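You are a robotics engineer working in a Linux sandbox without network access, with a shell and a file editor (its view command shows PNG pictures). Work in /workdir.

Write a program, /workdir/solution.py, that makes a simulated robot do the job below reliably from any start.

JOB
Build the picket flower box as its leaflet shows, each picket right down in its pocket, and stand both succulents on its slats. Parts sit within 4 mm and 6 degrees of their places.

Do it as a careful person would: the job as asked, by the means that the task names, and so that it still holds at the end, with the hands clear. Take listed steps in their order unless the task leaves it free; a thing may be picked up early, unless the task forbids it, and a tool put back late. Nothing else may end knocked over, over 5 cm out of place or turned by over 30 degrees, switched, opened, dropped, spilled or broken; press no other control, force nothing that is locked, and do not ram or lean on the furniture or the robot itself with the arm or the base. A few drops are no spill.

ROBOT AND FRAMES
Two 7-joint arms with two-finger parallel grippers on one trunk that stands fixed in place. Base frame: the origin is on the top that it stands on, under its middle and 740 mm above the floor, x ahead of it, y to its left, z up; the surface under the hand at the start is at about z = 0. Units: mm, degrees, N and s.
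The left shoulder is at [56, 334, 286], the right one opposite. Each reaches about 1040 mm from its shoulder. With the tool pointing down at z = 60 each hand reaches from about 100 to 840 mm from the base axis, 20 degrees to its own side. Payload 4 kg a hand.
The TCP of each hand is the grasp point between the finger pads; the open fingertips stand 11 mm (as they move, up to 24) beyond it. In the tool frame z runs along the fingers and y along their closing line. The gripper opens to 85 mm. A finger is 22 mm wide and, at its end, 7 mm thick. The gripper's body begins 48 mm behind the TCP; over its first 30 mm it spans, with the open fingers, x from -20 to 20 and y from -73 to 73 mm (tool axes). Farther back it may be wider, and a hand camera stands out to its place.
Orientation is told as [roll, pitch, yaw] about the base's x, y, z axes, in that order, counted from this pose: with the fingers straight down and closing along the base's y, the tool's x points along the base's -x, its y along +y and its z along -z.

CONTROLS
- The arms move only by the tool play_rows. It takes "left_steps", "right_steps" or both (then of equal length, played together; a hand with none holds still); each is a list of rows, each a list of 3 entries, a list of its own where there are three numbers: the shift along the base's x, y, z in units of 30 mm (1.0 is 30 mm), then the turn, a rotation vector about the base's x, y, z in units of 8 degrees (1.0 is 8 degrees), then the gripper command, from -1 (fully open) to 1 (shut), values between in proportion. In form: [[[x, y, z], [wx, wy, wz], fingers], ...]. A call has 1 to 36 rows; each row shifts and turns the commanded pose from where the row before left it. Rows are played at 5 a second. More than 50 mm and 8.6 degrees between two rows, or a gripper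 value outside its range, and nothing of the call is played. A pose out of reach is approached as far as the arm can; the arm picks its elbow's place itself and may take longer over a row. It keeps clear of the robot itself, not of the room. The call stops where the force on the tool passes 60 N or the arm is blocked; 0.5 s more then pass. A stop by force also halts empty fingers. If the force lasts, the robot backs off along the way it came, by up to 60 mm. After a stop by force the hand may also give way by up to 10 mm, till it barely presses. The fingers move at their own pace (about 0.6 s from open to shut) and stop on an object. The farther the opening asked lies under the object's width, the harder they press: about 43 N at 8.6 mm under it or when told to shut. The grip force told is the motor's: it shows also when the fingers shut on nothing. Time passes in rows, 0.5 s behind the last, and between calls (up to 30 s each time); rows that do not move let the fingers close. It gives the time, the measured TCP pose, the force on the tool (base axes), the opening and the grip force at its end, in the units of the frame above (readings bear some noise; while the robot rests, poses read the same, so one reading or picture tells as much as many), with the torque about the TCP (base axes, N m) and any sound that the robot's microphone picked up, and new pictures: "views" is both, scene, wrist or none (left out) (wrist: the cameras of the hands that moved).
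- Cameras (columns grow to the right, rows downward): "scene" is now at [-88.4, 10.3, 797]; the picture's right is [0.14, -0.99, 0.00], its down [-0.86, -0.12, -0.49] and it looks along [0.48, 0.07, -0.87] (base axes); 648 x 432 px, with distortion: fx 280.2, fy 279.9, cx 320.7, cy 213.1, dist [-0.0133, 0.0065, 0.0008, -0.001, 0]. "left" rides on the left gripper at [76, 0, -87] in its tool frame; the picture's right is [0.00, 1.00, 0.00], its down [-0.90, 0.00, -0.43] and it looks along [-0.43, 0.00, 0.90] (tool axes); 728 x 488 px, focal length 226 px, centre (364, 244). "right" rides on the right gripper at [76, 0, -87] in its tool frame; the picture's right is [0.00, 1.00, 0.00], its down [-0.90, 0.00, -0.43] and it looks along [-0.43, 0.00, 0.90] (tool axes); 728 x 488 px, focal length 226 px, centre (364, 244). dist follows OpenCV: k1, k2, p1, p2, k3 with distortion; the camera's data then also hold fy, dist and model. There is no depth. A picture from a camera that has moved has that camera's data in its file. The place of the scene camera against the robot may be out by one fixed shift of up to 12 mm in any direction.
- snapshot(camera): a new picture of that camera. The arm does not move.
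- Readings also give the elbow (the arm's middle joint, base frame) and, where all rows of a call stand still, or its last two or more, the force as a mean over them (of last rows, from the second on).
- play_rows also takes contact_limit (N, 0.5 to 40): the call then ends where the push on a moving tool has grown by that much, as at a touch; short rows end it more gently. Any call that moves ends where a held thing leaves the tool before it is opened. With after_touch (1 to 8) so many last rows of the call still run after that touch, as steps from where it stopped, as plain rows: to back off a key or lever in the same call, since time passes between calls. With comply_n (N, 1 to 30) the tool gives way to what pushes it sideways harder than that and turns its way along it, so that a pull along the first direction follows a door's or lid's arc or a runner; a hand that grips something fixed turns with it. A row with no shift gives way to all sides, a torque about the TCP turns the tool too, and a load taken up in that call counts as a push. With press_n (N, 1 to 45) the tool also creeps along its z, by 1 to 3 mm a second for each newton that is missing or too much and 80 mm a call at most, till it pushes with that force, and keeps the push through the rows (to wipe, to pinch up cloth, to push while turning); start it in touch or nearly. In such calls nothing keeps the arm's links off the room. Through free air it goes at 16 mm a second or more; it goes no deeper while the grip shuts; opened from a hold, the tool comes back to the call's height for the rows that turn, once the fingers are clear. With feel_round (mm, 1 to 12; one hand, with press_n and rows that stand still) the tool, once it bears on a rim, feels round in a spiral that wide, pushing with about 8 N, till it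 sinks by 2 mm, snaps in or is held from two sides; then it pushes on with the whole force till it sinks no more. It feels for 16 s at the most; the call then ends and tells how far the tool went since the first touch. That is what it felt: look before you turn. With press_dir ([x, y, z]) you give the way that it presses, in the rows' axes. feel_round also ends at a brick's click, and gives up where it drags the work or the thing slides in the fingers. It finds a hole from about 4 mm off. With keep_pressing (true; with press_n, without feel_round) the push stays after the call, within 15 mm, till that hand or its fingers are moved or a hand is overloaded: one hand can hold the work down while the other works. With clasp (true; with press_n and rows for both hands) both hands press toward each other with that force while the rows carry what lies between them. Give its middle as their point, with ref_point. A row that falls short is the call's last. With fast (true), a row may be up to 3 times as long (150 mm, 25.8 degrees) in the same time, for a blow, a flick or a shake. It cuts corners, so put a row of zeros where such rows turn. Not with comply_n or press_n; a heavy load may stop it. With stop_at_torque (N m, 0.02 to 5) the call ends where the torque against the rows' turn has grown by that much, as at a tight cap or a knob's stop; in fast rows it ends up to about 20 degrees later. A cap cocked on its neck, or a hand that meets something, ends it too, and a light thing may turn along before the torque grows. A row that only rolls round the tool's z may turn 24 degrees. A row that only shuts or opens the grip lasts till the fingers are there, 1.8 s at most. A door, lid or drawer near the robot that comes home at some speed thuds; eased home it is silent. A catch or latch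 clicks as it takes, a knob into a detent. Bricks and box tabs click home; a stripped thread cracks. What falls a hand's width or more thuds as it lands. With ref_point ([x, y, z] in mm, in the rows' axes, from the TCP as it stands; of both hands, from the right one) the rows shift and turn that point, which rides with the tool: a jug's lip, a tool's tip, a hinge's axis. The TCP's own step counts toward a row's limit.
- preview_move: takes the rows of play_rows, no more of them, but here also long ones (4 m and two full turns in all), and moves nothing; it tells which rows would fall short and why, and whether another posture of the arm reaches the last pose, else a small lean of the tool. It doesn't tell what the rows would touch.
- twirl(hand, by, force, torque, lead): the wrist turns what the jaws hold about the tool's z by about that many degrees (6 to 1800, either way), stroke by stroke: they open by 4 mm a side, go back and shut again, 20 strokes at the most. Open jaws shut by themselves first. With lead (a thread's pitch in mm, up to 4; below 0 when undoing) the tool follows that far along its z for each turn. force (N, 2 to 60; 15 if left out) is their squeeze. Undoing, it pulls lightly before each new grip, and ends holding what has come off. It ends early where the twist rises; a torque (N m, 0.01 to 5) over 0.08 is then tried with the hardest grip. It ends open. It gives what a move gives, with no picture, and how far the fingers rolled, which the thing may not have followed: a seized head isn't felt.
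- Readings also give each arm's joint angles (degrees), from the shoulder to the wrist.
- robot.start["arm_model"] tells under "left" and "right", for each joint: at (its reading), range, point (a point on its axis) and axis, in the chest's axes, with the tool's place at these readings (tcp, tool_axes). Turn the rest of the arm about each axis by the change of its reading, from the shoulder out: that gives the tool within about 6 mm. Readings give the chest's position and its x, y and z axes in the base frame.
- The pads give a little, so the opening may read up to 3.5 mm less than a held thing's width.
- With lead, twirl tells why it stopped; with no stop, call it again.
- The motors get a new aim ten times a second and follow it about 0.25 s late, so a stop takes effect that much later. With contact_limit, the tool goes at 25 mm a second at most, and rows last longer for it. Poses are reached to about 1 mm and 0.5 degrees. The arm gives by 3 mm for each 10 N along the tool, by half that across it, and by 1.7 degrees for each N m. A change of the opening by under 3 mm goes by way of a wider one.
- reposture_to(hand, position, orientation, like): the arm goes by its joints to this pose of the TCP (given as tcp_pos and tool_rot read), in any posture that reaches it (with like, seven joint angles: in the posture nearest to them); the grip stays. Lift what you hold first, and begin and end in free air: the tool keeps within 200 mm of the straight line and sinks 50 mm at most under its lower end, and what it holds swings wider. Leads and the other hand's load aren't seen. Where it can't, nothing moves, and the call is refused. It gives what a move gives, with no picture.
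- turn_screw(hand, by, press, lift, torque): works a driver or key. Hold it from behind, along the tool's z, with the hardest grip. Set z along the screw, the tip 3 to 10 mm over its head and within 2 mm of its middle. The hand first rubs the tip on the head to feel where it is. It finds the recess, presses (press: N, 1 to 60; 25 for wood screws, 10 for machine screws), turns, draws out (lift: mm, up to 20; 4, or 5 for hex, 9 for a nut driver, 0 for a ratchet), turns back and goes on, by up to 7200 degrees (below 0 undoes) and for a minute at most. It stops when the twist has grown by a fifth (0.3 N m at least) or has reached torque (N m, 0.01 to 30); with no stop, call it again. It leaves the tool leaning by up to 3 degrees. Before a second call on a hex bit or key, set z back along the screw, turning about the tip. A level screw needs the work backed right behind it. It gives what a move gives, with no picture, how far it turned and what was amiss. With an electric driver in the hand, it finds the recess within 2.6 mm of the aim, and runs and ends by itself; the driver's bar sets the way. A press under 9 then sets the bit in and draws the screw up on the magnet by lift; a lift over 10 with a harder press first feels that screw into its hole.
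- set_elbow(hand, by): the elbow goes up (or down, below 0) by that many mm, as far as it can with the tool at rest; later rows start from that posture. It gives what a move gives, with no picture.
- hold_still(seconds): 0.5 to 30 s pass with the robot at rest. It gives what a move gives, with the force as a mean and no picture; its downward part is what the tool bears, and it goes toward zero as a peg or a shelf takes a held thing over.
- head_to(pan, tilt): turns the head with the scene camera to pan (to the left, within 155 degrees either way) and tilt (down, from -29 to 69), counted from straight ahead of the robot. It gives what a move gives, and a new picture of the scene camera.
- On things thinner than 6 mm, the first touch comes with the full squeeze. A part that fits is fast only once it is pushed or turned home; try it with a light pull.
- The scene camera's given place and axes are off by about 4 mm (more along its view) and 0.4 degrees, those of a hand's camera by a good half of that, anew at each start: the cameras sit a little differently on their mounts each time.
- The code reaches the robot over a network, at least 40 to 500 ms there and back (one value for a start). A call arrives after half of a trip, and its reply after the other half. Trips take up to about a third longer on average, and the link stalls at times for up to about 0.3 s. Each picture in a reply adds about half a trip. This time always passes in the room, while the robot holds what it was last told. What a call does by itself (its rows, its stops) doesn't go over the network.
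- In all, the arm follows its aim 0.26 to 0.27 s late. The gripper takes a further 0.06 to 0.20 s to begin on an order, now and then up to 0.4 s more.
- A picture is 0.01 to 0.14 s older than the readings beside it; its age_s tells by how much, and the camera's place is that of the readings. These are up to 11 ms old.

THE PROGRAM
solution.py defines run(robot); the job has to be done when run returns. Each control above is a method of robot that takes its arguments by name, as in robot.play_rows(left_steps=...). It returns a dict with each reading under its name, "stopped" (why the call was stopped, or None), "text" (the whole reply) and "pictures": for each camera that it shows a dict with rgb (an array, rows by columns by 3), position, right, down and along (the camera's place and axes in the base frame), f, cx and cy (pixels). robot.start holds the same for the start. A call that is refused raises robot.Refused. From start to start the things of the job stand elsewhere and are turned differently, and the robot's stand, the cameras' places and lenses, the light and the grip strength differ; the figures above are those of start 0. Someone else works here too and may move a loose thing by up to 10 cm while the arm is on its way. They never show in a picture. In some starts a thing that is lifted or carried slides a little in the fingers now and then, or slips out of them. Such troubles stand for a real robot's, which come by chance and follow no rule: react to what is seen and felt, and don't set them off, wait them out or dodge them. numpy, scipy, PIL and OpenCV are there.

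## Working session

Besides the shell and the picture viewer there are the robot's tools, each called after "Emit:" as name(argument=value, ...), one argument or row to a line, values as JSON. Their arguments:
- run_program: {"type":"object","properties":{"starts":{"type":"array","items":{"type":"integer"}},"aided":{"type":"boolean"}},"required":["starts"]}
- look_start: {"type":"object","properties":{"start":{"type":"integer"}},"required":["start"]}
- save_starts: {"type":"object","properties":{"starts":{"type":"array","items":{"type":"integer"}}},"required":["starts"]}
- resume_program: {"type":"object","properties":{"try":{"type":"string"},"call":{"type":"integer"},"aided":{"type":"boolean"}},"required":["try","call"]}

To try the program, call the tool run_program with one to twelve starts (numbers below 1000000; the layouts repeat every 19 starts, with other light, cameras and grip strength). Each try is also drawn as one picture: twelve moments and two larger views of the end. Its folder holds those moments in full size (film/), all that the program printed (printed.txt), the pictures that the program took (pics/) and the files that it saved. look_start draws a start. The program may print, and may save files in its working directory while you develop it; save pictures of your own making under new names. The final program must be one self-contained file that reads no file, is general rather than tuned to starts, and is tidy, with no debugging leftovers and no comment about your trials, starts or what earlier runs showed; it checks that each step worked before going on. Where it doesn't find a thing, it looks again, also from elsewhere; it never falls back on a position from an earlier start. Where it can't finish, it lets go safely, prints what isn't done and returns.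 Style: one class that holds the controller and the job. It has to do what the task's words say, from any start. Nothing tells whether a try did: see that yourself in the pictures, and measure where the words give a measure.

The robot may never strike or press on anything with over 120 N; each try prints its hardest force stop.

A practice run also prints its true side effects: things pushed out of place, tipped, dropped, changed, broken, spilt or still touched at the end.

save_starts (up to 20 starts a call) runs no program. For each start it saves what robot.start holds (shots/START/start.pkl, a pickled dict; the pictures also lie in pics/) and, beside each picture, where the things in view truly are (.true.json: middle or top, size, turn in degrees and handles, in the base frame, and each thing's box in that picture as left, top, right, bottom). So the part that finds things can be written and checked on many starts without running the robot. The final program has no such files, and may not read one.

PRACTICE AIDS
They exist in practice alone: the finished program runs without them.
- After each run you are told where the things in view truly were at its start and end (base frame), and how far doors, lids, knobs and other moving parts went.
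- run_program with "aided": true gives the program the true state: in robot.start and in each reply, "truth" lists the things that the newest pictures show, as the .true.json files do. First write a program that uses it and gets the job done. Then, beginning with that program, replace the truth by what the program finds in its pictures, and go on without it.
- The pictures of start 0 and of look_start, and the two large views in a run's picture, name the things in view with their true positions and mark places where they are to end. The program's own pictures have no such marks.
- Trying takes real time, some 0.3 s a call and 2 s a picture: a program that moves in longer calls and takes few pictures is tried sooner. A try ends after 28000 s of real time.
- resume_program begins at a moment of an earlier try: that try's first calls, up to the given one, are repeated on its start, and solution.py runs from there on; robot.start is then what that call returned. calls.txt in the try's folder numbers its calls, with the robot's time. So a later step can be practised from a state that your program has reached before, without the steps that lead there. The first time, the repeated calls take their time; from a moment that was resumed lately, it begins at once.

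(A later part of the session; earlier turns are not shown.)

```bash
cd /workdir; cat src/d_job.py | sed -n 1,520p
```

```text
# ---------------------------------------------------------------- the controller and the job

# Where a part is tried, one after the other, when it meets a rim: along the pads, across them, and turned.
TRIALS = ((0, 0, 0), (0, 0, 0), (0, 0, 0), (1.2, 0, 0), (-1.2, 0, 0), (0, 1.2, 0), (0, -1.2, 0), (0, 0, 0.9),
          (2.4, 0, 0), (-2.4, 0, 0), (0, 0, -0.9), (1.2, 1.2, 0), (-1.2, -1.2, 0), (1.2, -1.2, 0), (-1.2, 1.2, 0))
# By how much a part may be seen shifted and turned, and still count as in its seat.
TOLERANCE = {**dict.fromkeys(PICKET_LENGTH, (3.0, 4.0)), "slat": (3.0, 2.0), "pot": (2.5, 4.0)}
NAMES = {"green": "green picket", "pine": "pine picket", "white": "white picket", "slat": "slat", "pot": "succulent"}


class FlowerBox:
    """Drives the robot and does the job. Poses are kept in the coordinates of the box's frame.

    A step that fails raises RuntimeError; the job then lets go, looks again and tries anew.
    """

    def __init__(self, robot):
        self.robot = robot
        self.troubles = (RuntimeError, ValueError, robot.Refused)
        self.state = robot.start
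        self.site = {}  # the frame's pose in the base frame, as each camera and its arm measure it
        self.mount = {camera: np.eye(4) for camera in (*SIDE, "scene")}
        self.wood = {}  # the frame's colour in each camera
        self.opening = dict.fromkeys(SIDE, FULL_OPENING)
        self.fixed = BENCH + MODELS["frame"]["bodies"] + SURROUNDINGS
        self.seats = leaflet_seats()
        self.parts = []
        self.hand = None  # the hand that is out of its parking place
        self.held = None  # the part in that hand
        self.in_hand = np.eye(4)
        self.way_back = []  # the last way that a hand took, backwards
        self.setbacks = []  # hands with tool poses at which taking or putting a part has failed
        self.doubted = []  # poses at which a close look did not make out the part that was expected

    # ------------------------------------------------------------ what is where

    def tool(self, hand):
        pose = shift(*self.state[hand + "_tcp_pos"])
        pose[:3, :3] = Rotation.from_euler("xyz", self.state[hand + "_tool_rot"], degrees=True).as_matrix()
        return inv(self.site[hand]) @ pose @ DOWN

    def gap(self, hand):
        return self.state[hand + "_finger_gap"]

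    def room(self, hand, tool):
        return joint_room(hand, self.site[hand] @ tool)

    def arm(self, hand):
        """Solids of an arm as it stands: its four links, then the gripper."""
        site, tool = self.site[hand], self.tool(hand)
        ends = moved(inv(site), arm_line(hand, site @ tool, self.state[hand + "_elbow"]))
        return [tube(a, b) for a, b in zip(ends, ends[1:])] + posed(gripper(round(self.gap(hand))), tool)

    def solids(self, but=None):
        """Everything on the table, except for the given part and the one in the hand."""
        return self.fixed + [body for part in self.parts if part is not but and part is not self.held
                             and not part["lost"] for body in solids_of(part["kind"], part["pose"])]

    def standing(self, height, but):
        """What rises above a height, the feet of the arms included."""
        return [body for body in self.solids(but) if body["high"][2] > height] + [self.arm(hand)[0] for hand in SIDE]

    def obstacles(self, hand, but=None):
        """What a hand must keep off, and the same in stacked form for its arm; the other hand is parked."""
        other = OTHER[hand]
        site, parked = self.site[other], self.parking(other)
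        ends = moved(inv(site), arm_line(other, site @ parked, posture(other, site @ parked)[1]))
        bodies = self.solids(but) + [tube(a, b) for a, b in zip(ends, ends[1:])] + posed(gripper(85), parked)
        return bodies, stacked(bodies)

    def clearance(self, hand, tool, opening, obstacles, limit=8.0):
        """Least distance of a gripper from the obstacles; negative too where its arm comes near them."""
        site = self.site[hand]
        ends = moved(inv(site), arm_line(hand, site @ tool, posture(hand, site @ tool)[1]))
        line = np.vstack([along(a, b, 35.0) for a, b in zip(ends[1:], ends[2:])] + [ends[2:]])
        shape = gripper_stack(round(opening))
        play = np.where(np.linalg.norm(line - tool[:3, 3], axis=1) < WRIST_TO_TCP + 1, 6, 20)
        if (distances(line, obstacles[1]) < LINK_RADIUS + play).any() \
                or crowds_column(moved(site @ tool, shape["points"])):
            return -1.0
        return gap_between(shape, tool, obstacles[0], limit)

    def parking(self, hand):
        pose = self.site[hand] @ shift(y=440 * SIDE[hand])
        return inv(self.site[hand]) @ shift(340, pose[1, 3], 340) @ spin("z", 180) @ DOWN

    # ------------------------------------------------------------ moving

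    def follow(self, hand, poses, **options):
        """Moves a hand through poses and lets it settle. Tells whether it ended at a touch."""
        finger = 1 - 2 * self.opening[hand] / FULL_OPENING
        path = [self.site[hand] @ pose for pose in (self.tool(hand), *poses)]
        rows = [[((b[:3, 3] - a[:3, 3]) / 30).tolist(), (turn_between(a, b) / 8).tolist(), finger]
                for a, b in zip(path, path[1:] + path[-1:] * 2)]
        rows.append(rows[-1])
        for first in range(0, len(rows), 36):
            self.state = self.robot.play_rows(**{hand + "_steps": rows[first:first + 36]}, **options)
            stopped = self.state["stopped"]
            if self.held and self.gap(hand) < self.held["width"] - 6:
                self.held.update(pose=self.tool(hand) @ self.in_hand, lost=True)
                self.held = None
                raise RuntimeError("the part slipped out of the fingers")
            if stopped and "contact_limit" in options:
                return True
            if stopped:
                raise RuntimeError("the arm was stopped: " + str(stopped))
        if "press_n" not in options and np.linalg.norm((self.site[hand] @ self.tool(hand) - path[-1])[:3, 3]) > 12:
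            raise RuntimeError("the arm fell short of its aim")
        return False

    def glide(self, hand, target, step=20.0, **options):
        return self.follow(hand, paced(straight(self.tool(hand), target), step), **options)

    def lift(self, hand, height, step=20.0, **options):
        return self.glide(hand, shift(z=height) @ self.tool(hand), step, **options)

    def aim(self, hand, target, point=(0, 0, 0), tolerance=0.35):
        """Goes to a pose and corrects until a point of the tool frame stands true."""
        for _ in range(5):
            tool = self.tool(hand)
            error = moved(target, point) - moved(tool, point)
            askew = np.abs(turn_between(tool, target)).max() > 0.55
            if not askew and np.abs(error[:2]).max() < tolerance and abs(error[2]) < max(tolerance, 1):
                return
            gain = 0.6 if np.linalg.norm(error) < 1.5 else 1.0
            self.glide(hand, target if askew else shift(*gain * error) @ tool, 10.0)

    def set_fingers(self, hand, opening):
        self.opening[hand] = opening
        self.follow(hand, [self.tool(hand)])

    def route(self, hand, start, target, opening, obstacles, load=None):
        """The lowest free way between two poses: straight up, across by an even turn of the joints, straight down.

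        load is the kind of a held part with its pose in the hand. Gives the way up and the rest, or None.
        """
        site, shape = self.site[hand], gripper_stack(round(opening))["points"]
        if load:
            carried = MODELS[load[0]]["stack"]
            shape = np.vstack([shape, moved(load[1], carried["points"])])

        def is_free(tool, margin):
            return self.clearance(hand, tool, opening, obstacles, margin + 1) > margin and not (
                load and (gap_between(carried, tool @ load[1], obstacles[0], margin + 5) < margin + 4
                          or crowds_arm(hand, site @ tool, moved(site @ tool @ load[1], carried["points"]))))

        for margin in (14.0, 6.0):
            high = [start, target]
            for height in range(100, 341, 20):
                raised = [shift(z=max(0.0, height - moved(pose, shape)[:, 2].min())) @ pose for pose in (start, target)]
                high = [new if self.room(hand, new) > margin / 2 - 11 else old for new, old in zip(raised, high)]
                first, last = (posture(hand, site @ pose)[0] for pose in high)
                across = paced(lambda share: inv(site) @ tool_at(hand, first + share * (last - first)), 30.0)
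                if all(is_free(tool, margin) for tool in high + across):
                    return paced(straight(start, high[0]), 25.0), across + paced(straight(high[1], target), 25.0)
        return None

    def roundabout(self, hand, start, target, *conditions):
        """A way like that of route, but through a pose high over the frame."""
        for yaw in range(0, 360, 45):
            hub = shift(z=330) @ spin("z", yaw) @ DOWN
            first = self.room(hand, hub) > 10 and self.route(hand, start, hub, *conditions)
            second = first and self.route(hand, hub, target, *conditions)
            if second:
                return first[0], first[1] + second[0] + second[1]
        return None

    def travel(self, hand, target, opening=None):
        """Takes a hand to a pose, after the other one has made way."""
        if self.hand not in (None, hand):
            self.park()
        self.hand = hand
        request = (hand, self.tool(hand), target, self.gap(hand) if opening is None else opening,
                   self.obstacles(hand), self.held and (self.held["kind"], self.in_hand))
        way = self.route(*request) or self.roundabout(*request)
        if not way and self.way_back and not self.held:
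            self.retreat(hand)
            return self.travel(hand, target, opening)
        if not way:
            raise RuntimeError("no free way for the " + hand + " hand")
        self.way_back = way[1][::-1]
        if opening is not None:
            self.opening[hand] = min(self.opening[hand], opening)
        self.follow(hand, way[0])
        if abs(self.state[hand + "_joint angles"][2]) > 50 and self.tool(hand)[2, 3] > 250 and not self.held:
            self.reposture(hand, self.tool(hand))
        if opening is not None:
            self.opening[hand] = opening
        self.follow(hand, way[1])

    def retreat(self, hand):
        """Takes an empty hand back along the way it came."""
        way, self.way_back = self.way_back, []
        nearest = np.argmin([np.abs((pose - self.tool(hand))[:3] * (100, 100, 100, 1)).sum() for pose in way])
        self.follow(hand, paced(straight(self.tool(hand), way[nearest]), 20.0) + way[nearest:])

    def park(self):
        if self.hand:
            self.travel(self.hand, self.parking(self.hand), FULL_OPENING)
            if abs(self.state[self.hand + "_joint angles"][2]) > 30:
                self.reposture(self.hand, self.parking(self.hand))
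            self.hand, self.way_back = None, []

    def reposture(self, hand, target):
        """Goes to a pose in free air by the joints, so that the elbow ends up high."""
        pose = self.site[hand] @ target
        angles = Rotation.from_matrix((pose @ DOWN)[:3, :3]).as_euler("xyz", degrees=True)
        self.state = self.robot.reposture_to(hand=hand, position=pose[:3, 3].tolist(), orientation=angles.tolist(),
                                             like=posture(hand, pose)[0].tolist())

    # ------------------------------------------------------------ seeing

    def look(self, camera):
        """A new view from a camera, posed in the frame's coordinates."""
        screens = [body for hand in SIDE for body in self.arm(hand)[:1 if hand == camera else None]]
        if camera in SIDE:
            screens += posed(gripper(round(self.gap(camera)))[:-3], self.tool(camera))
        view = make_view(self.robot.snapshot(camera=camera)["pictures"][camera], screens)
        view["pose"] = inv(self.site[camera]) @ view["given"] @ self.mount[camera]
        view["wood"] = self.wood.get(camera)
        return view

    def look_down(self, point, height=290.0, hand=None, yaws=range(0, 360, 30)):
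        """A picture from a hand's camera held right over a point, in a list that is empty if none gets there."""
        options = []
        for candidate, yaw in itertools.product([hand] if hand else SIDE, yaws):
            tool = shift(point[0], point[1], height) @ spin("z", yaw) @ DOWN @ shift(x=-60)
            room = self.room(candidate, tool)
            if room > 0:
                span = np.linalg.norm(moved(self.site[candidate], tool[:3, 3]) - SHOULDER[candidate])
                options.append((span / 10 - min(room, 25) - 15 * (candidate == self.hand), candidate, tool))
        for _, candidate, tool in sorted(options, key=lambda option: option[0]):
            if self.route(candidate, self.parking(candidate), tool, FULL_OPENING, self.obstacles(candidate)) \
                    and self.clearance(candidate, tool, FULL_OPENING, self.obstacles(candidate), 20.0) >= 20:
                self.travel(candidate, tool, FULL_OPENING)
                return [self.look(candidate)]
        return []

    def find_bench(self):
        """Finds the board and the frame on it with the head's camera."""
        seeds = grid_poses([np.eye(4)], np.arange(150, 500, 10), np.arange(-320, 321, 10), np.arange(-32, 33, 4))
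        for pan, tilt in ((0, 60), (20, 55), (-20, 55), (0, 45)):
            self.state = self.robot.head_to(pan=pan, tilt=tilt)
            view = make_view(self.robot.snapshot(camera="scene")["pictures"]["scene"])
            for pose in locate(MODELS["board"], seeds, [view], (5, 5, 0, 0, 0, 2))[:4]:
                pose, support, seen = fit(MODELS["frame"], pose, [view], [], (8, 8, 8, 0, 0, 2),
                                          reaches=(3, 2, 1.5, 1.5))
                wood = np.median(skin_colours(view, MODELS["frame"], pose, []), axis=0)
                board = np.median(skin_colours(view, MODELS["board"], pose, []), axis=0)
                if support > 0.7 and seen > 0.5 and (wood - board) @ (1, -1, 0) > 0.08:
                    self.site = {"scene": pose, **dict.fromkeys(SIDE, shift(z=-pose[2, 3]) @ pose)}
                    self.wood["scene"] = wood
                    return
        raise RuntimeError("the frame was not found")

    def find_leaflet(self):
        """Adds the leaflet, which stands behind the board, and the head's post to what must not be touched."""
        seeds = grid_poses([np.eye(4)], np.arange(310, 350, 5), np.arange(-300, 301, 5), np.arange(-6, 7, 2))
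        pose = locate(MODELS["leaflet"], seeds, [self.look("scene")], (2, 3, 0, 0, 0, 1))[0]
        post = posed([turned([(50, 0), (50, 900)], spacing=30.0)], inv(self.site["scene"]))
        self.fixed = self.fixed + solids_of("leaflet", shift(BOARD_X[1] + 108, pose[1, 3])) + post

    def calibrate(self, hand):
< truncated lines 265-272 >
..., (220, 0), (230, 180)):
            self.travel(hand, shift(z=height) @ spin("z", yaw * SIDE[hand]) @ DOWN @ shift(x=-15), FULL_OPENING)
            view = self.look(hand)
            pose, support, _ = max((fit(frame, seed, [view], [], (4, 4, 4, 0, 0, 2))
                                    for seed in locate(frame, seeds, [view], (1.5, 1.5, 2, 0, 0, 1))),
                                   key=lambda result: result[1])
            if support > 0.75:
                views.append(view)
                sightings.append(pose)
            if len(views) < 3:
                continue
            slopes = np.vstack([np.c_[np.eye(3, 2), -view["pose"][:3, :3]] for view in views])
            x, y, *error = np.linalg.lstsq(slopes, np.hstack([pose[:3, 3] for pose in sightings]), rcond=None)[0]
            fitted = [{**view, "pose": view["pose"] @ shift(*error)} for view in views]
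            pose, support, _ = fit(frame, placed(sightings[0], (x, y, 0)), fitted, [], (5, 5, 0, 0, 0, 2),
                                   camera_spread=(2, 2, 4, 0.3, 0.3, 0.3))
            if support > 0.94 - 0.03 * len(views):
                self.mount[hand] = inv(fitted[0]["given"]) @ self.site[hand] @ fitted[0]["pose"]
                self.site[hand] = self.site[hand] @ pose
                self.wood[hand] = np.median(np.vstack([skin_colours(view, frame, pose, []) for view in fitted]), axis=0)
                return [{**view, "pose": inv(pose) @ view["pose"], "wood": self.wood[hand]} for view in fitted]
        raise RuntimeError("the " + hand + " camera did not find the frame")

    def track_frame(self, view):
        """Corrects where the frame is taken to be; it has a little play on the board."""
        parts = [body for part in self.parts if not part["lost"] for body in solids_of(part["kind"], part["pose"])]
        pose, support, seen = fit(MODELS["frame"], np.eye(4), [view], parts, (0.5, 0.5, 0, 0, 0, 0.2),
                                  reaches=(2.5, 1.5, 1.5))
        if support > 0.7 and seen > 0.15:
            pose = straight(np.eye(4), pose)(0.6)
            self.site = {camera: site @ pose for camera, site in self.site.items()}
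            view["pose"] = inv(pose) @ view["pose"]

    def track_load(self, hand, view):
        """Corrects the held part's pose in the fingers, where it may have slid. A height just felt counts for more."""
        kind, tool = self.held["kind"], self.tool(hand)
        pose = tool @ self.in_hand
        if self.held["width"] == PICKET_THICKNESS:
            if self.in_hand[2, 2] < -0.75:
                seen = picket_ends(kind, pose, view, tool, 0.12 if self.held["felt"] else 0.02)
                pose = seen if np.linalg.norm((seen - pose)[:3, 3]) > 3 else straight(pose, seen)(0.5)
            pose = fit(MODELS[kind], pose, [view], [], (0, 0.3, 0, 0, 0, 0), tool, (2, 1.5))[0]
        else:
            thing = MODELS["slat core" if kind == "slat" else kind]
            if kind == "slat":
                thing = {**thing, "edges": thing["edges"][on_outline(thing["edges"], moved(inv(self.in_hand), CAMERA))]}
            fits = []
            for slide, x in itertools.product((0, 4, 8, 12), (0, -5, 5)):
                seen, support, _ = fit(thing, shift(z=-slide) @ tool @ shift(x) @ self.in_hand, [view], [],
                                       (1.5, 0.3, 1.5, 0, 2, 0.2), tool)
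                step = (seen - pose)[:3, 3]
                cost = 0.025 * np.linalg.norm(step[:2]) + (0.05 if self.held["felt"] else 0.01) * abs(step[2])
                if support > 0.5:
                    fits.append((support - cost + (0.6 * rim_contrast(view, seen) if kind == "pot" else 0), seen))
            seen = max(fits, key=lambda result: result[0], default=(0, pose))[1]
            slight = kind == "pot" and np.linalg.norm((seen - pose)[:3, 3]) < 3
            pose = straight(pose, seen)(0.6) if slight else seen
        self.in_hand = inv(tool) @ pose
        self.held.update(pose=pose, felt=False)

    def spot(self, kind, views, families, but=None):
        """The likeliest new part of a kind in the views, or None; families holds seed poses with their spread."""
        thing, others, hits = MODELS[kind], self.solids(but), []
        whole, maps = stacked(others), evidence(thing, views, others)
        for seeds, spread in families:
            wide = len(seeds) > 1 and spread != SLOTTED
            if wide:
                seeds = seeds[tinted(middle_of(kind, seeds), maps, 41 if kind == "pot" else 5)]
            if wide or len(seeds) > 1:
                seeds = seeds[distances(middle_of(kind, seeds), whole) > 3]
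            if wide and spread == LEVEL:
                seeds = every_way(kind, seeds)
            if spread == SLOTTED and kind != "slat" and len(seeds):
                seeds = with_leans(thing, seeds, maps)
            for seed in search(thing, seeds, maps, np.multiply(spread, 1.2)) if wide and len(seeds) else seeds:
                pose, support, tint = match(kind, seed, spread, views, others)
                if support < 0.55 or tint < 0.3 or overlaps(kind, pose, whole):
                    continue
                mark = support + merit_of(thing, pose[None], maps, 400)[0]
                if mark > (0.6 if not wide else 1.05 if kind in PICKET_LENGTH else 0.8):
                    odds = 0.1 * (spread == SLOTTED) if spread != TUMBLED else \
                        -0.15 if is_propped(kind, pose, others) else -0.5
                    hits.append({"mark": mark + odds, "edges": support + 0.3 * odds,
                                 "seed": seed, "pose": pose, "spread": spread})
        if not hits:
            return None
        best = max(hits, key=lambda hit: hit["mark"])
        # Colour is weak in shade, so the edges decide among the fits to one and the same part.
        rivals = [hit for hit in hits
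                  if np.linalg.norm(middle_of(kind, hit["pose"]) - middle_of(kind, best["pose"])) < 7]
        best = max(rivals, key=lambda hit: hit["edges"] + 0.1 * hit["mark"])
        if kind == "slat" and best["pose"][2, 2] < -0.1:
            best["pose"] = best["pose"] @ shift(z=SLAT_THICKNESS) @ spin("x", 180)
        return {"kind": kind, "lost": False, "seat": None, **{key: best[key] for key in ("pose", "seed", "spread")}}

    def resting_places(self, kind, centre, radius, but=None):
        """Seed poses of a part that stands in a slot or pocket, or rests on something level, near a point."""
        xs, ys = (np.arange(max(c - radius, low + 20), min(c + radius, high - 20), 8.0)
                  for c, (low, high) in zip(centre, (TABLE_X, TABLE_Y)))
        families, ground = [], relief(self.solids(but))
        for attitude in resting(kind):
            seeds = grid_poses([attitude], xs, ys, [0])
            heights = ground(middle_of(kind, seeds))
            seeds[:, 2, 3] += heights
            families.append((seeds[heights < 85], ROUND if kind == "pot" and lean(attitude) < 1 else LEVEL))
        if kind != "pot":
            slots = [place for place in self.seats if place["depth"] and (place["kind"] == "slat") == (kind == "slat")]
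            families.append((np.array([slot["pose"] for slot in slots + rack_seats(kind) * (kind != "slat")]), SLOTTED))
        return families

    def tumbled_places(self, kind, centre, but):
        """Seed poses of a part that lies anyhow on other things, near a point."""
        count, points = 200000, MODELS[kind]["edges"][:50, :3]
        seeds = np.tile(np.eye(4), (count, 1, 1))
        seeds[:, :3, :3] = Rotation.random(count, random_state=2).as_matrix()
        seeds[:, :2, 3] = centre[:2] + np.random.default_rng(2).normal(0, 75, (count, 2)) \
            - middle_of(kind, seeds)[:, :2]
        ground = relief(self.solids(but))
        for batch in np.array_split(seeds, 20):
            spots = points @ batch[:, :3, :3].transpose(0, 2, 1) + batch[:, None, :3, 3]
            batch[:, 2, 3] = np.quantile(ground(spots) - spots[..., 2], 0.94, axis=1)
        return [(seeds[middle_of(kind, seeds)[:, 2] < 190], TUMBLED)]

    def survey(self):
        """Calibrates both hands and takes stock of all the parts."""
        views = []
        for hand in ("right", "left"):
            views += self.calibrate(hand)[1:2]
            views += self.look_down((40, 320 * SIDE[hand]), hand=hand, yaws=[-90 * SIDE[hand]])
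        self.park()
        views.append(self.look("scene"))
        for kind in sorted((place["kind"] for place in self.seats), key=KINDS.index):
            families = [(np.array([slot["pose"] for slot in rack_seats(kind)]), SLOTTED)] if kind in PICKET_LENGTH \
                else self.resting_places(kind, (0, 0), 700)
            self.parts.append(self.spot(kind, views, families) or missing(kind))

    def hunt(self, part):
        """Looks for a lost part from four sides, first where it was last, then all over the table."""
        kind = part["kind"]
        last = middle_of(kind, part["pose"])[:2]
        regions = np.array([(0, 0), (0, -380), (0, 380), (-200, -180), (-200, 180)])
        for centre in [last, *regions[np.linalg.norm(regions - last, axis=1) > 10]]:
            views = []
            for offset in ((-70, 90), (70, 90), (70, -90), (-70, -90), (0, 0)):
                views += self.look_down(centre + offset) if len(views) < 4 else []
            families = self.resting_places(kind, centre, 240, part) + self.tumbled_places(kind, centre, part)
            found = len(views) > 1 and self.spot(kind, views, families, part)
            if found:
                part.update(found)
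                return
        self.parts = [other for other in self.parts if other is not part]
        raise RuntimeError("a " + NAMES[kind] + " was not found")

    def confirm(self, part, views):
        """Measures a part anew. Tells whether it is still about where it was; else it counts as lost."""
        kind, before, spread = part["kind"], part["pose"], part["spread"]
        start = part["seed"] if spread == SLOTTED else before
        families = [(start[None], spread)]
        if spread in (LEVEL, ROUND):
            families += self.resting_places(kind, middle_of(kind, before)[:2], 130, part)
        found = self.spot(kind, views, families, part)
        if not found or not self.is_at(found, before, 6.0, 8.0):
            loosened = np.maximum(spread, (0, 0, kind == "pot", 0, 0, 0))
            pose, support, tint = match(kind, start, loosened, views, self.solids(part))
            if support > (0.72 if kind == "pot" else 0.82) and tint > 0.25:
                found = {"pose": pose, "lost": False}
        part.update(found or {"lost": True})
        part["lost"] = part["lost"] or not self.is_at(part, before, 6.0, 8.0)
        return not part["lost"]

    @staticmethod
    def is_at(part, pose, distance, angle):
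        kind = part["kind"]
        askew = np.degrees(np.arccos(np.clip(part["pose"][:3, 2] @ pose[:3, 2], -1, 1))) if kind == "pot" else \
            min(np.linalg.norm(turn_between(part["pose"], pose @ twin)) for twin in SYMMETRIES[kind])
        return np.linalg.norm(middle_of(kind, part["pose"]) - middle_of(kind, pose)) < distance and askew < angle

    # ------------------------------------------------------------ planning

    @staticmethod
    def way_out(tool):
        """The direction nearest to straight up in which the fingers slide off what lies between them."""
        way = UP - tool[:3, 1] * tool[2, 1]
        return way / np.linalg.norm(way)

    def misgiving(self, hand, tool):
        """The added cost of a tool pose at which the hand has failed before."""
        return 30 * sum(which == hand and np.abs((failed - tool)[:3] * (40, 40, 40, 1)).max() < 14
                        for which, failed in self.setbacks) ** 2

    def stances(self, hand, kind, pose, grip):
        """Tool poses within the arm's reach that hold a part at a pose by a grip, the easiest first."""
        out = []
        for twin in SYMMETRIES[kind]:
            tool = pose @ twin @ grip["pose"]
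            if tool[2, 2] > -0.1 or abs(tool[2, 1]) > 0.6:
                continue
            room = self.room(hand, tool)
            if room > 0 and min(self.room(hand, shift(z=z) @ tool) for z in (70, 150)) > -2:
                span = np.linalg.norm(moved(self.site[hand], tool[:3, 3]) - SHOULDER[hand])
                out.append((0.8 * lean(tool) + 100 * abs(tool[2, 1]) + 1.5 * max(0, 15 - room) + 0.04 * span
                            + self.misgiving(hand, tool), tool))
        return sorted(out, key=lambda stance: stance[0])

    def free_stance(self, hand, stances, width, obstacles):
        """The best of the stances that open fingers can enter and leave: its cost, tool pose and opening."""
        best = None
        for cost, tool in stances:
            if best and cost > best[0]:
                break
            for play, penalty in ((18, 0), (9, 12)):
                least = 6.0
                for out, opening in ((0, width), *((out, width + play) for out in (0, 12, 25, 40, 60, 85, 110, 140))):
                    at = shift(*out * self.way_out(tool)) @ tool
                    least = min(least, self.clearance(hand, at, opening, obstacles, 6.0))
                    if least < 1.0:
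                        break
                total = cost + penalty + 5 * (6 - least)
                if least >= 1.0 and (not best or total < best[0]):
                    best = (total, tool, width + play)
        return best

    def show_pose(self, part, place, target):
        """Where a carried part is measured before it goes down: over bare board, and above what stands near."""
        height = place["depth"] + 24
        if place["aside"].any():
            near = [body["high"][2] for body in self.solids(part) if body["high"][2] < 250
                    and (np.abs((body["low"] + body["high"])[:2] / 2 - target[:2, 3]) < 75).all()]
            height = max([height, *(top + 22 - target[2, 3] for top in near)])
        return shift(*place["aside"] + height * UP) @ target

    def transfer(self, part, start, place, memo):
        """The best way for one hand to take a part from a pose to a seat, or None."""
        kind, options, best = part["kind"], [], None

        def recall(work, hand, index, pose):
            key = (work, hand, index, pose.tobytes())
            if key not in memo:
                grip = GRIPS[kind][index]
                if hand not in memo:
                    memo[hand] = self.obstacles(hand, part)
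                memo[key] = self.stances(hand, kind, pose, grip) if work == "reach" else \
                    self.free_stance(hand, recall("reach", hand, index, pose), grip["width"], memo[hand])
            return memo[key]

        for hand, (index, grip) in itertools.product(SIDE, enumerate(GRIPS[kind])):
            take = (grip["exact"] or not place["depth"]) and recall("reach", hand, index, start)
            leave = take and recall("reach", hand, index, place["pose"])
            if leave:
```

```bash
cd /workdir; sed -n 520,960p src/d_job.py
```

```text
            if leave:
                extra = grip["cost"] + 4 * (hand != self.hand)
                options.append((extra + take[0][0] + leave[0][0], extra, hand, index))
        for least, extra, hand, index in sorted(options):
            if best and least > best["cost"]:
                break
            take = recall("free", hand, index, start)
            leave = take and recall("free", hand, index, place["pose"])
            if not leave or (best and extra + take[0] + leave[0] >= best["cost"]):
                continue
            grip, width = inv(start) @ take[1], GRIPS[kind][index]["width"]
            target = leave[1] @ inv(grip)
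            show = self.show_pose(part, place, target) @ grip
            over = self.over({**part, "pose": start}, *take[1:])
            if self.room(hand, show) > -2 and self.route(hand, self.parking(hand), over, take[2], memo[hand]) \
                    and self.route(hand, take[1], show, width, memo[hand], (kind, inv(grip))):
                best = {"cost": extra + take[0] + leave[0], "part": part, "hand": hand, "grip": grip, "width": width,
                        "opening": take[2], "release": leave[2], "place": place, "target": target}
        return best

    def free_spots(self, part, attitude, yaws, count):
        """Seats for a part on the board or the table, well clear of all else and spread out, the nearest first."""
        kind, standing = part["kind"], self.standing(BOARD_TOP, part)
        poses = grid_poses([attitude], np.arange(-170, 171, 48), np.arange(-560, 561, 40), yaws)
        poses = poses[np.argsort(np.linalg.norm(middle_of(kind, poses)[:, :2] - middle_of(kind, part["pose"])[:2]
                                                - (120, 0), axis=1), kind="stable")]
        spots, stack = [], MODELS[kind]["stack"]
        for pose in poses:
            points = moved(pose, stack["points"][::10])
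            if on_board(points, -10).all():
                pose = shift(z=BOARD_TOP) @ pose
            elif on_board(points, 25).any():
                continue
            apart = all(np.linalg.norm((pose - spot["pose"])[:3, 3]) > (60 if kind == "pot" else 130)
                        or np.abs(pose - spot["pose"])[:3, :3].max() > 0.1 for spot in spots)
            if apart and gap_between(stack, pose, standing, 36.0) > 35:
                spots.append(seat(kind, pose))
            if len(spots) == count:
                break
        return spots

    def stages(self, part):
        """Lists of seats where a part can be put down the right way up, the safest first."""
        kind = part["kind"]
        if kind == "pot":
            return [self.free_spots(part, resting(kind)[0], [0], 10)]
        others = stacked(self.solids(part))
        slots = [slot for slot in rack_seats(kind) if kind != "slat" and not overlaps(kind, slot["pose"], others)]
        return [slots, self.free_spots(part, resting(kind)[0], range(0, 180, 45), 32)]

    def detour(self, part, place):
        """The first of several moves that take a part to its seat by way of other places, or None."""
        memo, stages = {}, self.stages(part)

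        def first_move(start, spots, goes_on):
            moves = filter(None, (self.transfer(part, start, spot, memo) for spot in spots))
            return next((move for move in sorted(moves, key=lambda move: move["cost"])
                         if goes_on(move["place"]["pose"])), None)

        def via_stage(start):
            moves = (first_move(start, spots, lambda pose: self.transfer(part, pose, place, memo)) for spots in stages)
            return next(filter(None, moves), None)

        moves = (first_move(righted(part), self.free_spots(part, attitude, range(0, 360, 45), 40), via_stage)
                 for attitude in resting(part["kind"])[1:])
        return via_stage(righted(part)) or next(filter(None, moves), None)

    # ------------------------------------------------------------ handling

    def over(self, part, tool, opening):
        """The pose on the way out from a grip at which the fingers have just left the part."""
        way = self.way_out(tool)
        top = moved(part["pose"], MODELS[part["kind"]]["stack"]["points"])[:, 2].max()
        tips = moved(tool, gripper_stack(round(opening))["points"])[:, 2].min()
        return shift(*way * min(130.0, (top + 18 - tips) / way[2])) @ tool

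    def pick(self, move):
        """Takes a part after a last look at it. Tells whether it did; the part may have been moved."""
        part, hand, opening = move["part"], move["hand"], move["opening"]
        planned = righted(part) @ move["grip"]
        self.travel(hand, self.over(part, planned, opening), opening)
        expected = dict(part)
        if not self.confirm(part, [self.look(hand)]):
            # A part that the searches from above keep finding here is just hard to make out from close by.
            self.doubted.append(expected["pose"])
            if sum(self.is_at(expected, pose, 4.0, 6.0) for pose in self.doubted) < 3:
                return False
            part.update(expected)
        grip = min((twin @ move["grip"] for twin in SYMMETRIES[part["kind"]]),
                   key=lambda grip: np.linalg.norm(turn_between(part["pose"] @ grip, planned)))
        tool = righted(part) @ grip
        if self.clearance(hand, tool, opening, self.obstacles(hand, part)) < 0.3:
            return False
        entry = placed(tool, (part["pose"] @ grip)[:3, 3])
        self.aim(hand, self.over(part, entry, opening), tolerance=1.5)
        if self.glide(hand, entry, 4.0, contact_limit=6):
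            part["lost"] = True
            raise RuntimeError("the fingers met something on the way down")
        self.aim(hand, tool, tolerance=0.6)
        self.set_fingers(hand, 0.0)
        if not -4.5 < self.gap(hand) - move["width"] < 2.5:
            part["lost"] = True
            self.set_fingers(hand, opening)
            raise RuntimeError("the fingers did not close on the part")
        error = inv(part["pose"] @ grip) @ self.tool(hand)
        self.in_hand = inv(grip @ shift(error[0, 3], 0, error[2, 3]) @ spin("y", turn_between(np.eye(4), error)[1]))
        part.update(width=move["width"], seat=None, felt=False)
        self.held = part
        in_frame = (np.abs(part["pose"][:2, 3]) < (85, 114)).all()
        if self.lift(hand, 48 if part["spread"] == SLOTTED else 15, 5.0, contact_limit=5 if in_frame else 20):
            self.release(hand, opening)
            raise RuntimeError("the part is stuck")
        return True

    def sink(self, hand, target, height, step, limit):
        """Lowers the held part to a height over its target, or to a touch; gives the height it came to."""
        def above():
            return (self.tool(hand) @ self.in_hand - target)[2, 3]
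        self.lift(hand, height - above(), step, contact_limit=limit)
        return above()

    def measure(self, hand, show, with_frame=True):
        """Carries the held part to a pose and looks how it sits in the fingers."""
        self.travel(hand, show @ inv(self.in_hand))
        view = self.look(hand)
        self.track_load(hand, view)
        if with_frame:
            self.track_frame(view)

    def can_hold(self, hand, pose):
        """Whether the hand can bring the held part to a pose."""
        tool = pose @ inv(self.in_hand)
        return self.room(hand, tool) > -4 and self.clearance(hand, tool, self.gap(hand), self.obstacles(hand)) >= 0

    def note_touch(self, hand, surplus):
        """Takes in that the held part touched down while it was thought to be that much higher."""
        tool = self.tool(hand)
        self.in_hand = inv(tool) @ shift(z=-surplus) @ tool @ self.in_hand
        self.held["felt"] = True

    def put(self, hand, place, target):
        """Brings the held part down into a seat, by sight and by touch. Tells whether it is to be let go there."""
        as_taken = self.in_hand
        step = self.set_down if not place["depth"] else self.lay_in if place["kind"] == "slat" else self.slot_in
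        for attempt, (x, y, yaw) in enumerate(TRIALS if place["depth"] else TRIALS[:3]):
            if step == self.slot_in and abs(turn_between(as_taken, self.in_hand)[1]) > 4:
                self.in_hand = as_taken @ shift(0, *(inv(as_taken) @ self.in_hand)[1:3, 3])
            show = self.show_pose(self.held, place, target)
            self.measure(hand, self.plain_ground(hand, show) if step == self.lay_in else show,
                         attempt or step != self.slot_in)
            if step == self.slot_in and attempt % 5 == 2:
                self.in_hand = as_taken @ shift(0, *(inv(as_taken) @ self.in_hand)[1:3, 3])
            if not self.can_hold(hand, target):
                return False
            offset = shift(y, x) if self.held["width"] == PICKET_WIDTH else shift(x, y)
            if step(hand, place, target @ offset @ spin("z", yaw), attempt):
                return True
        return False

    def set_down(self, hand, place, target, attempt):
        """Lowers the held part on to a level surface; a touch at the wrong height shows that it sits otherwise."""
        self.aim(hand, shift(z=12) @ target @ inv(self.in_hand), self.in_hand[:3, 3], 0.7)
        height = self.sink(hand, target, -12, 1.2, 4)
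        self.note_touch(hand, height)
        return abs(height) < 3 + 2.5 * attempt

    def slot_in(self, hand, place, target, attempt):
        """Lowers the held picket into a slot or pocket, keeping off the pocket's high inner wall at first."""
        depth, point = place["depth"], self.in_hand[:3, 3]
        away = np.sign(place["aside"]) * (depth == POCKET_RIM - POCKET_FLOOR)
        tool = shift(*-away * (0.7 if attempt else 0.2)) @ target @ inv(self.in_hand)
        for start, end, offset, tolerance, step in (((self.tool(hand) - tool)[2, 3], depth + 13, 1.5, 1.0, 5.0),
                                                    (depth + 13, depth + 5, 1.7, 0.7, 3.0),
                                                    (depth + 4, depth - 14, 0.0, 0.35, 1.2)):
            self.aim(hand, shift(*offset * away + start * UP) @ tool, point, tolerance)
            height = self.sink(hand, target, end, step, 5)
            if self.state["stopped"] and height > depth - 12:
                if height < depth + 7 or attempt % 2:
                    self.note_touch(hand, height - depth)
                return False
        self.sink(hand, target, 6, 5.0, 12)
        height = self.sink(hand, target, -14, 1.2, 4)
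        for _ in range(3):
            if height > 6:
                height = self.sink(hand, target, -14, 1.2, 12)
        return height < 12 or self.lift(hand, depth + 10 - height, 3.0, contact_limit=4)

    def plain_ground(self, hand, show):
        """The pose nearest to the given one at which the camera sees an end of the held slat against a plain ground."""
        eye = moved(inv(self.in_hand), CAMERA)
        end = np.sign(self.in_hand[0, 0]) * SLAT_LENGTH / 2
        sight = moved(self.in_hand, (end, 0, SLAT_THICKNESS)) - CAMERA
        marks = [(x + (end if sight[0] < 0.35 * sight[2] else -end), y, 7) for x in (-12, 0, 12) for y in (-6, 6)]
        for offset in (0, 15, -15, 30, -30, 45, -45, 60, -60):
            pose = show @ shift(offset)
            rays = moved(pose, marks) - moved(pose, eye)
            if np.ptp(rays[:, 2] * first_hit(moved(pose, eye), rays, self.solids())) < 1 and self.can_hold(hand, pose) \
                    and gap_between(MODELS["slat"]["stack"], pose, self.solids()) > 15:
                return pose
        return show

    def lay_in(self, hand, place, target, attempt):
        """Lays the held slat into its notches; a press on the rims beside them first levels it and tells its height."""
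        rims = shift(6 * np.sign(target[0, 3]), 0, place["depth"]) @ target
        self.aim(hand, shift(z=14) @ rims @ inv(self.in_hand), tolerance=1.5)
        surprise = abs(self.sink(hand, rims, -13, 1.5, 10))
        if surprise > 11:
            return False
        tool = self.tool(hand)
        pose, pads = tool @ self.in_hand, shift(*moved(inv(self.in_hand), (0, 0, 12)))
        pose = pose @ pads @ spin("y", np.degrees(np.arcsin(pose[2, 0]))) @ inv(pads)
        self.in_hand = inv(tool) @ shift(z=rims[2, 3] - pose[2, 3]) @ pose
        self.lift(hand, 4, 5.0)
        if surprise > 3.5 and attempt % 2 == 0:
            return False
        self.aim(hand, shift(z=place["depth"] + 3) @ target @ inv(self.in_hand), self.in_hand[:3, 3])
        height = self.sink(hand, target, -5, 1.2, 6)
        if 2 <= height < 6 and self.slide_home(hand, target[:3, 0]):
            height = self.sink(hand, target, -5, 1.2, 6)
        return abs(height) < 2

    def slide_home(self, hand, way):
        """Slides a slat that has only one end in its notch until that end meets the wall. Tells whether it did."""
        way = way * (1 if np.cross(self.state[hand + "_torque"], UP) @ way > 0 else -1)
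        self.lift(hand, 1.0)
        return any(self.glide(hand, shift(*reach * way) @ self.tool(hand), 0.6, contact_limit=3) for reach in (7, -15))

    def release(self, hand, opening):
        """Lets go of the held part and draws the fingers off it."""
        part, self.held = self.held, None
        part["pose"] = self.tool(hand) @ self.in_hand
        self.set_fingers(hand, opening)
        self.glide(hand, self.over(part, self.tool(hand), opening), 10.0)

    def carry_out(self, move):
        """Picks, puts down, lets go and checks by sight where the part has come to rest."""
        part, hand, place = move["part"], move["hand"], move["place"]
        self.setbacks.append((hand, righted(part) @ move["grip"]))
        if not self.pick(move):
            return
        self.setbacks[-1] = (hand, move["target"] @ move["grip"])
        if not self.put(hand, place, move["target"]):
            raise RuntimeError("the part did not go into its place")
        self.setbacks.pop()
        self.release(hand, move["release"])
        part.update(pose=move["target"], seed=move["target"], spread=SLOTTED if place["depth"] else
                    ROUND if part["kind"] == "pot" and lean(move["target"]) < 1 else LEVEL)
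        if any(place is final for final in self.seats):
            part["seat"] = place
            self.inspect([part], hand)
        else:
            self.confirm(part, [self.look(hand)])

    def inspect(self, parts, hand):
        """Looks into the box. A part stays counted as placed only if a view shows it in its seat."""
        for point, yaws in (((0, 0), (180, 0)), ((0, 50), (90, 60, 120)), ((0, -50), (270, 240, 300))):
            views = self.look_down(point, 270.0, hand, yaws) if parts else []
            if views:
                self.track_frame(views[0])
                parts = [part for part in parts if not self.is_seated(part, views)]
        for part in parts:
            part.update(seat=None, lost=True)

    def is_seated(self, part, views):
        """Whether the views fit a part in its seat, and better than one that stands a little beside or above it."""
        kind, pose, others = part["kind"], part["seat"]["pose"], self.solids(part)
        if kind == "pot":
            spread, rivals = ROUND, [spin("z", angle)[:3, 0] * 4 for angle in range(0, 360, 90)]
        else:
            spread, rivals = (1.5, 1.5, 1.5, 1.5, 1.5, 1), [6 * UP, 12 * UP] * (kind != "slat")
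        fits = [match(kind, shift(*offset) @ pose, spread, views, others) for offset in [0 * UP, *rivals]]
        marks = [support + 0.1 * self.is_at({"kind": kind, "pose": seen}, pose, 3.0, 4.0) for seen, support, _ in fits]
        seen, support, tint = fits[np.argmax(marks)]
        return support > (0.77 if kind == "slat" else 0.62) and tint > 0.25 \
            and self.is_at({"kind": kind, "pose": seen}, pose, *TOLERANCE[kind])

    def rub(self, part, point, ways):
        """Presses shut fingertips on a part at a point and slides them to offsets from it; tells whether it could."""
        above = np.array([*point[:2], 300.0])
        top = above - 300 * UP * first_hit(above, [-300 * UP], solids_of(part["kind"], part["pose"]))[0]
        ends, options = [0 * UP, *ways], []
        for hand, yaw, tilt in itertools.product(SIDE, range(0, 360, 30), range(-45, 46, 15)):
            tool = shift(*top) @ spin("z", yaw) @ DOWN @ spin("y", tilt) @ shift(z=-fingertip(0))
            if min(self.room(hand, shift(*end + z * UP) @ tool) for end in ends for z in (0, 120)) > 0:
                span = np.linalg.norm(moved(self.site[hand], top) - SHOULDER[hand])
                options.append((abs(tilt) + 0.02 * span + self.misgiving(hand, tool), hand, tool))
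        obstacles = {hand: self.obstacles(hand, part) for hand in SIDE}
        for _, hand, tool in sorted(options, key=lambda option: option[0]):
            if all(self.clearance(hand, shift(*end + z * UP) @ tool, 0, obstacles[hand]) > 2
                   for end in ends for z in (0, 30, 60, 100, 140)):
                self.setbacks.append((hand, tool))
                self.travel(hand, shift(z=30) @ tool, 0.0)
                self.setbacks.pop()
                part["lost"] = True
                if self.lift(hand, -38, 2.0, contact_limit=4):
                    stops = [shift(*end) @ self.tool(hand) for end in ends]
                    strokes = [pose for a, b in zip(stops, stops[1:]) for pose in paced(straight(a, b), 3.0)]
                    self.follow(hand, stops[:1] * 8 + strokes, press_n=8, press_dir=[0, 0, -1])
                self.lift(hand, 60)
                return True
        return False

    def settle(self, part):
        """Slides a slat that rides on the edges of its notches down into them. Tells whether it was tried."""
        if not any(place["kind"] == part["kind"] == "slat" and self.is_at(part, place["pose"], 8.0, 28.0)
                   for place in self.seats):
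            return False
        high_end = max(moved(part["pose"], [(55 * end, 0, SLAT_THICKNESS) for end in BOTH]), key=lambda end: end[2])
        downhill = np.sign(part["pose"][0, 2])
        return self.rub(part, high_end, np.array([(4, 0, 0), (6, 4, 0), (8, -4, 0)]) * (downhill, 1, 1))

    def drag(self, part):
        """Slides a part that the fingers can't get round into the open; a slat on its edge is rolled over that way."""
        kind, pose = part["kind"], part["pose"]
        others = self.standing(pose[2, 3] + 2, part)

        def gap_after(way):
            return gap_between(MODELS[kind]["stack"], shift(*way) @ pose, others, 120.0)

        now, on_edge = gap_after(0 * UP), kind == "slat" and lean(pose) > 45
        ways = [length * spin("z", angle)[:3, 0] for length in (25, 45) for angle in range(0, 360, 30)]
        ways = [way for way in ways if (abs(way @ pose[:3, 0]) < 15 if on_edge else now < 90)]
        for way in sorted(ways, key=lambda way: 0.3 * np.linalg.norm(way) - min(gap_after(way), now + 30)):
            if min(gap_after(share * way) for share in (0.3, 0.6, 1)) >= min(now, 5.0) - 1 \
                    and self.rub(part, middle_of(kind, pose), [way]):
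                return
        part["lost"] = True
        raise RuntimeError("the " + NAMES[kind] + " can't be reached")

    def refuge(self, hand, places):
        """The first of the seats to which the hand can bring the held part, with the part's pose there, or None."""
        part, obstacles = self.held, self.obstacles(hand)
        for place, twin in itertools.product(places, SYMMETRIES[part["kind"]]):
            target = place["pose"] @ twin
            tool, show = (pose @ inv(self.in_hand) for pose in (shift(z=8) @ target,
                                                                self.show_pose(part, place, target)))
            if self.room(hand, tool) > 5 and self.room(hand, show) > 0 and tool[2, 2] < -0.3 \
                    and self.free_stance(hand, [(0, tool)], part["width"], obstacles) \
                    and self.route(hand, self.tool(hand), show, part["width"], obstacles, (part["kind"], self.in_hand)):
                return place, target
        return None

    def recover(self):
        """After a failed step: puts down what the hand holds, opens it and raises it."""
        hand, part = self.hand, self.held
        if part:
            if self.room(hand, shift(z=50) @ self.tool(hand)) > 0:
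                self.lift(hand, 50, 5.0, contact_limit=15)
            for places in self.stages(part) + [self.free_spots(part, attitude, range(0, 360, 45), 24)
                                               for attitude in resting(part["kind"])[1:]]:
                found = self.refuge(hand, places)
                if found and (self.put(hand, *found) or not found[0]["depth"]):
                    break
            self.let_go()
        elif hand and self.tool(hand)[2, 3] < 220:
            self.set_fingers(hand, max(self.opening[hand], min(FULL_OPENING, self.gap(hand) + 10)))
            self.lift(hand, 40, 5.0, contact_limit=15)

    def let_go(self):
        """Lowers the held part, if there is one, on to what lies under it; it has to be looked for again."""
        if self.held:
            self.held["lost"] = True
            self.lift(self.hand, -self.tool(self.hand)[2, 3], 2.5, contact_limit=4)
            self.release(self.hand, self.gap(self.hand) + 10)

    # ------------------------------------------------------------ the job

    def is_filled(self, place):
        return any(part["seat"] is place for part in self.parts)

    def advance(self, place):
        """Makes one move towards filling a seat."""
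        kind = place["kind"]
        for part in [part for part in self.parts if part["lost"]]:
            self.hunt(part)
            for other in self.seats:
                if other["kind"] == part["kind"] and self.is_at(part, other["pose"], *TOLERANCE[other["kind"]]):
                    part.update(seat=other, pose=other["pose"])
        if self.is_filled(place):
            return
        loose = [part for part in self.parts if part["kind"] == kind and not part["seat"]]
        if not loose:
            self.parts.append(missing(kind))
            return
        inside = [part for part in loose if (np.abs(middle_of(kind, part["pose"])[:2]) < (110, 140)).all()]
        tumbled = [part for part in loose if part["spread"] == TUMBLED]
        for group in [inside] if inside else [tumbled, loose]:
            moves = [self.transfer(part, righted(part), place, {}) for part in group]
            move = min(filter(None, moves), default=None, key=lambda move: move["cost"]
                       + 0.05 * np.linalg.norm((move["part"]["pose"] - place["pose"])[:3, 3]))
            move = move or next(filter(None, (self.detour(part, place) for part in group)), None)
            if move:
                return self.carry_out(move)
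        stuck = (inside or tumbled or loose)[0]
        if not self.settle(stuck):
            self.drag(stuck)

    def fill(self, place):
        for _ in range(16):
            if self.is_filled(place):
                return
            try:
                if self.held:
                    self.recover()
                self.advance(place)
            except self.troubles:
                with contextlib.suppress(*self.troubles):
                    self.recover()
        if not self.is_filled(place):
            raise RuntimeError("a " + NAMES[place["kind"]] + " could not be put in its place")

    def prepare(self):
        """Finds the bench and brings both arms to their parking places, elbows up."""
        self.find_bench()
        for hand in SIDE:
            base = self.site[hand] @ self.tool(hand)
            self.glide(hand, shift(min(0, 440 - base[0, 3]), 0, max(0, 370 - base[2, 3])) @ self.tool(hand))
            self.reposture(hand, self.parking(hand))
        self.find_leaflet()

    def run(self):
        try:
            self.prepare()
            self.survey()
            for place in self.seats:
                self.fill(place)
            self.inspect([part for part in self.parts if part["seat"]], self.hand)
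            for place in self.seats:
                self.fill(place)
        except self.troubles as trouble:
            print("Stopped early:", trouble)
        for step in (self.let_go, self.park):
            with contextlib.suppress(*self.troubles):
                step()
        for place in self.seats:
            if not self.is_filled(place):
                print("Not done: the %s at x %.0f, y %.0f of the frame" % (NAMES[place["kind"]], *place["pose"][:2, 3]))


def run(robot):
    FlowerBox(robot).run()
```

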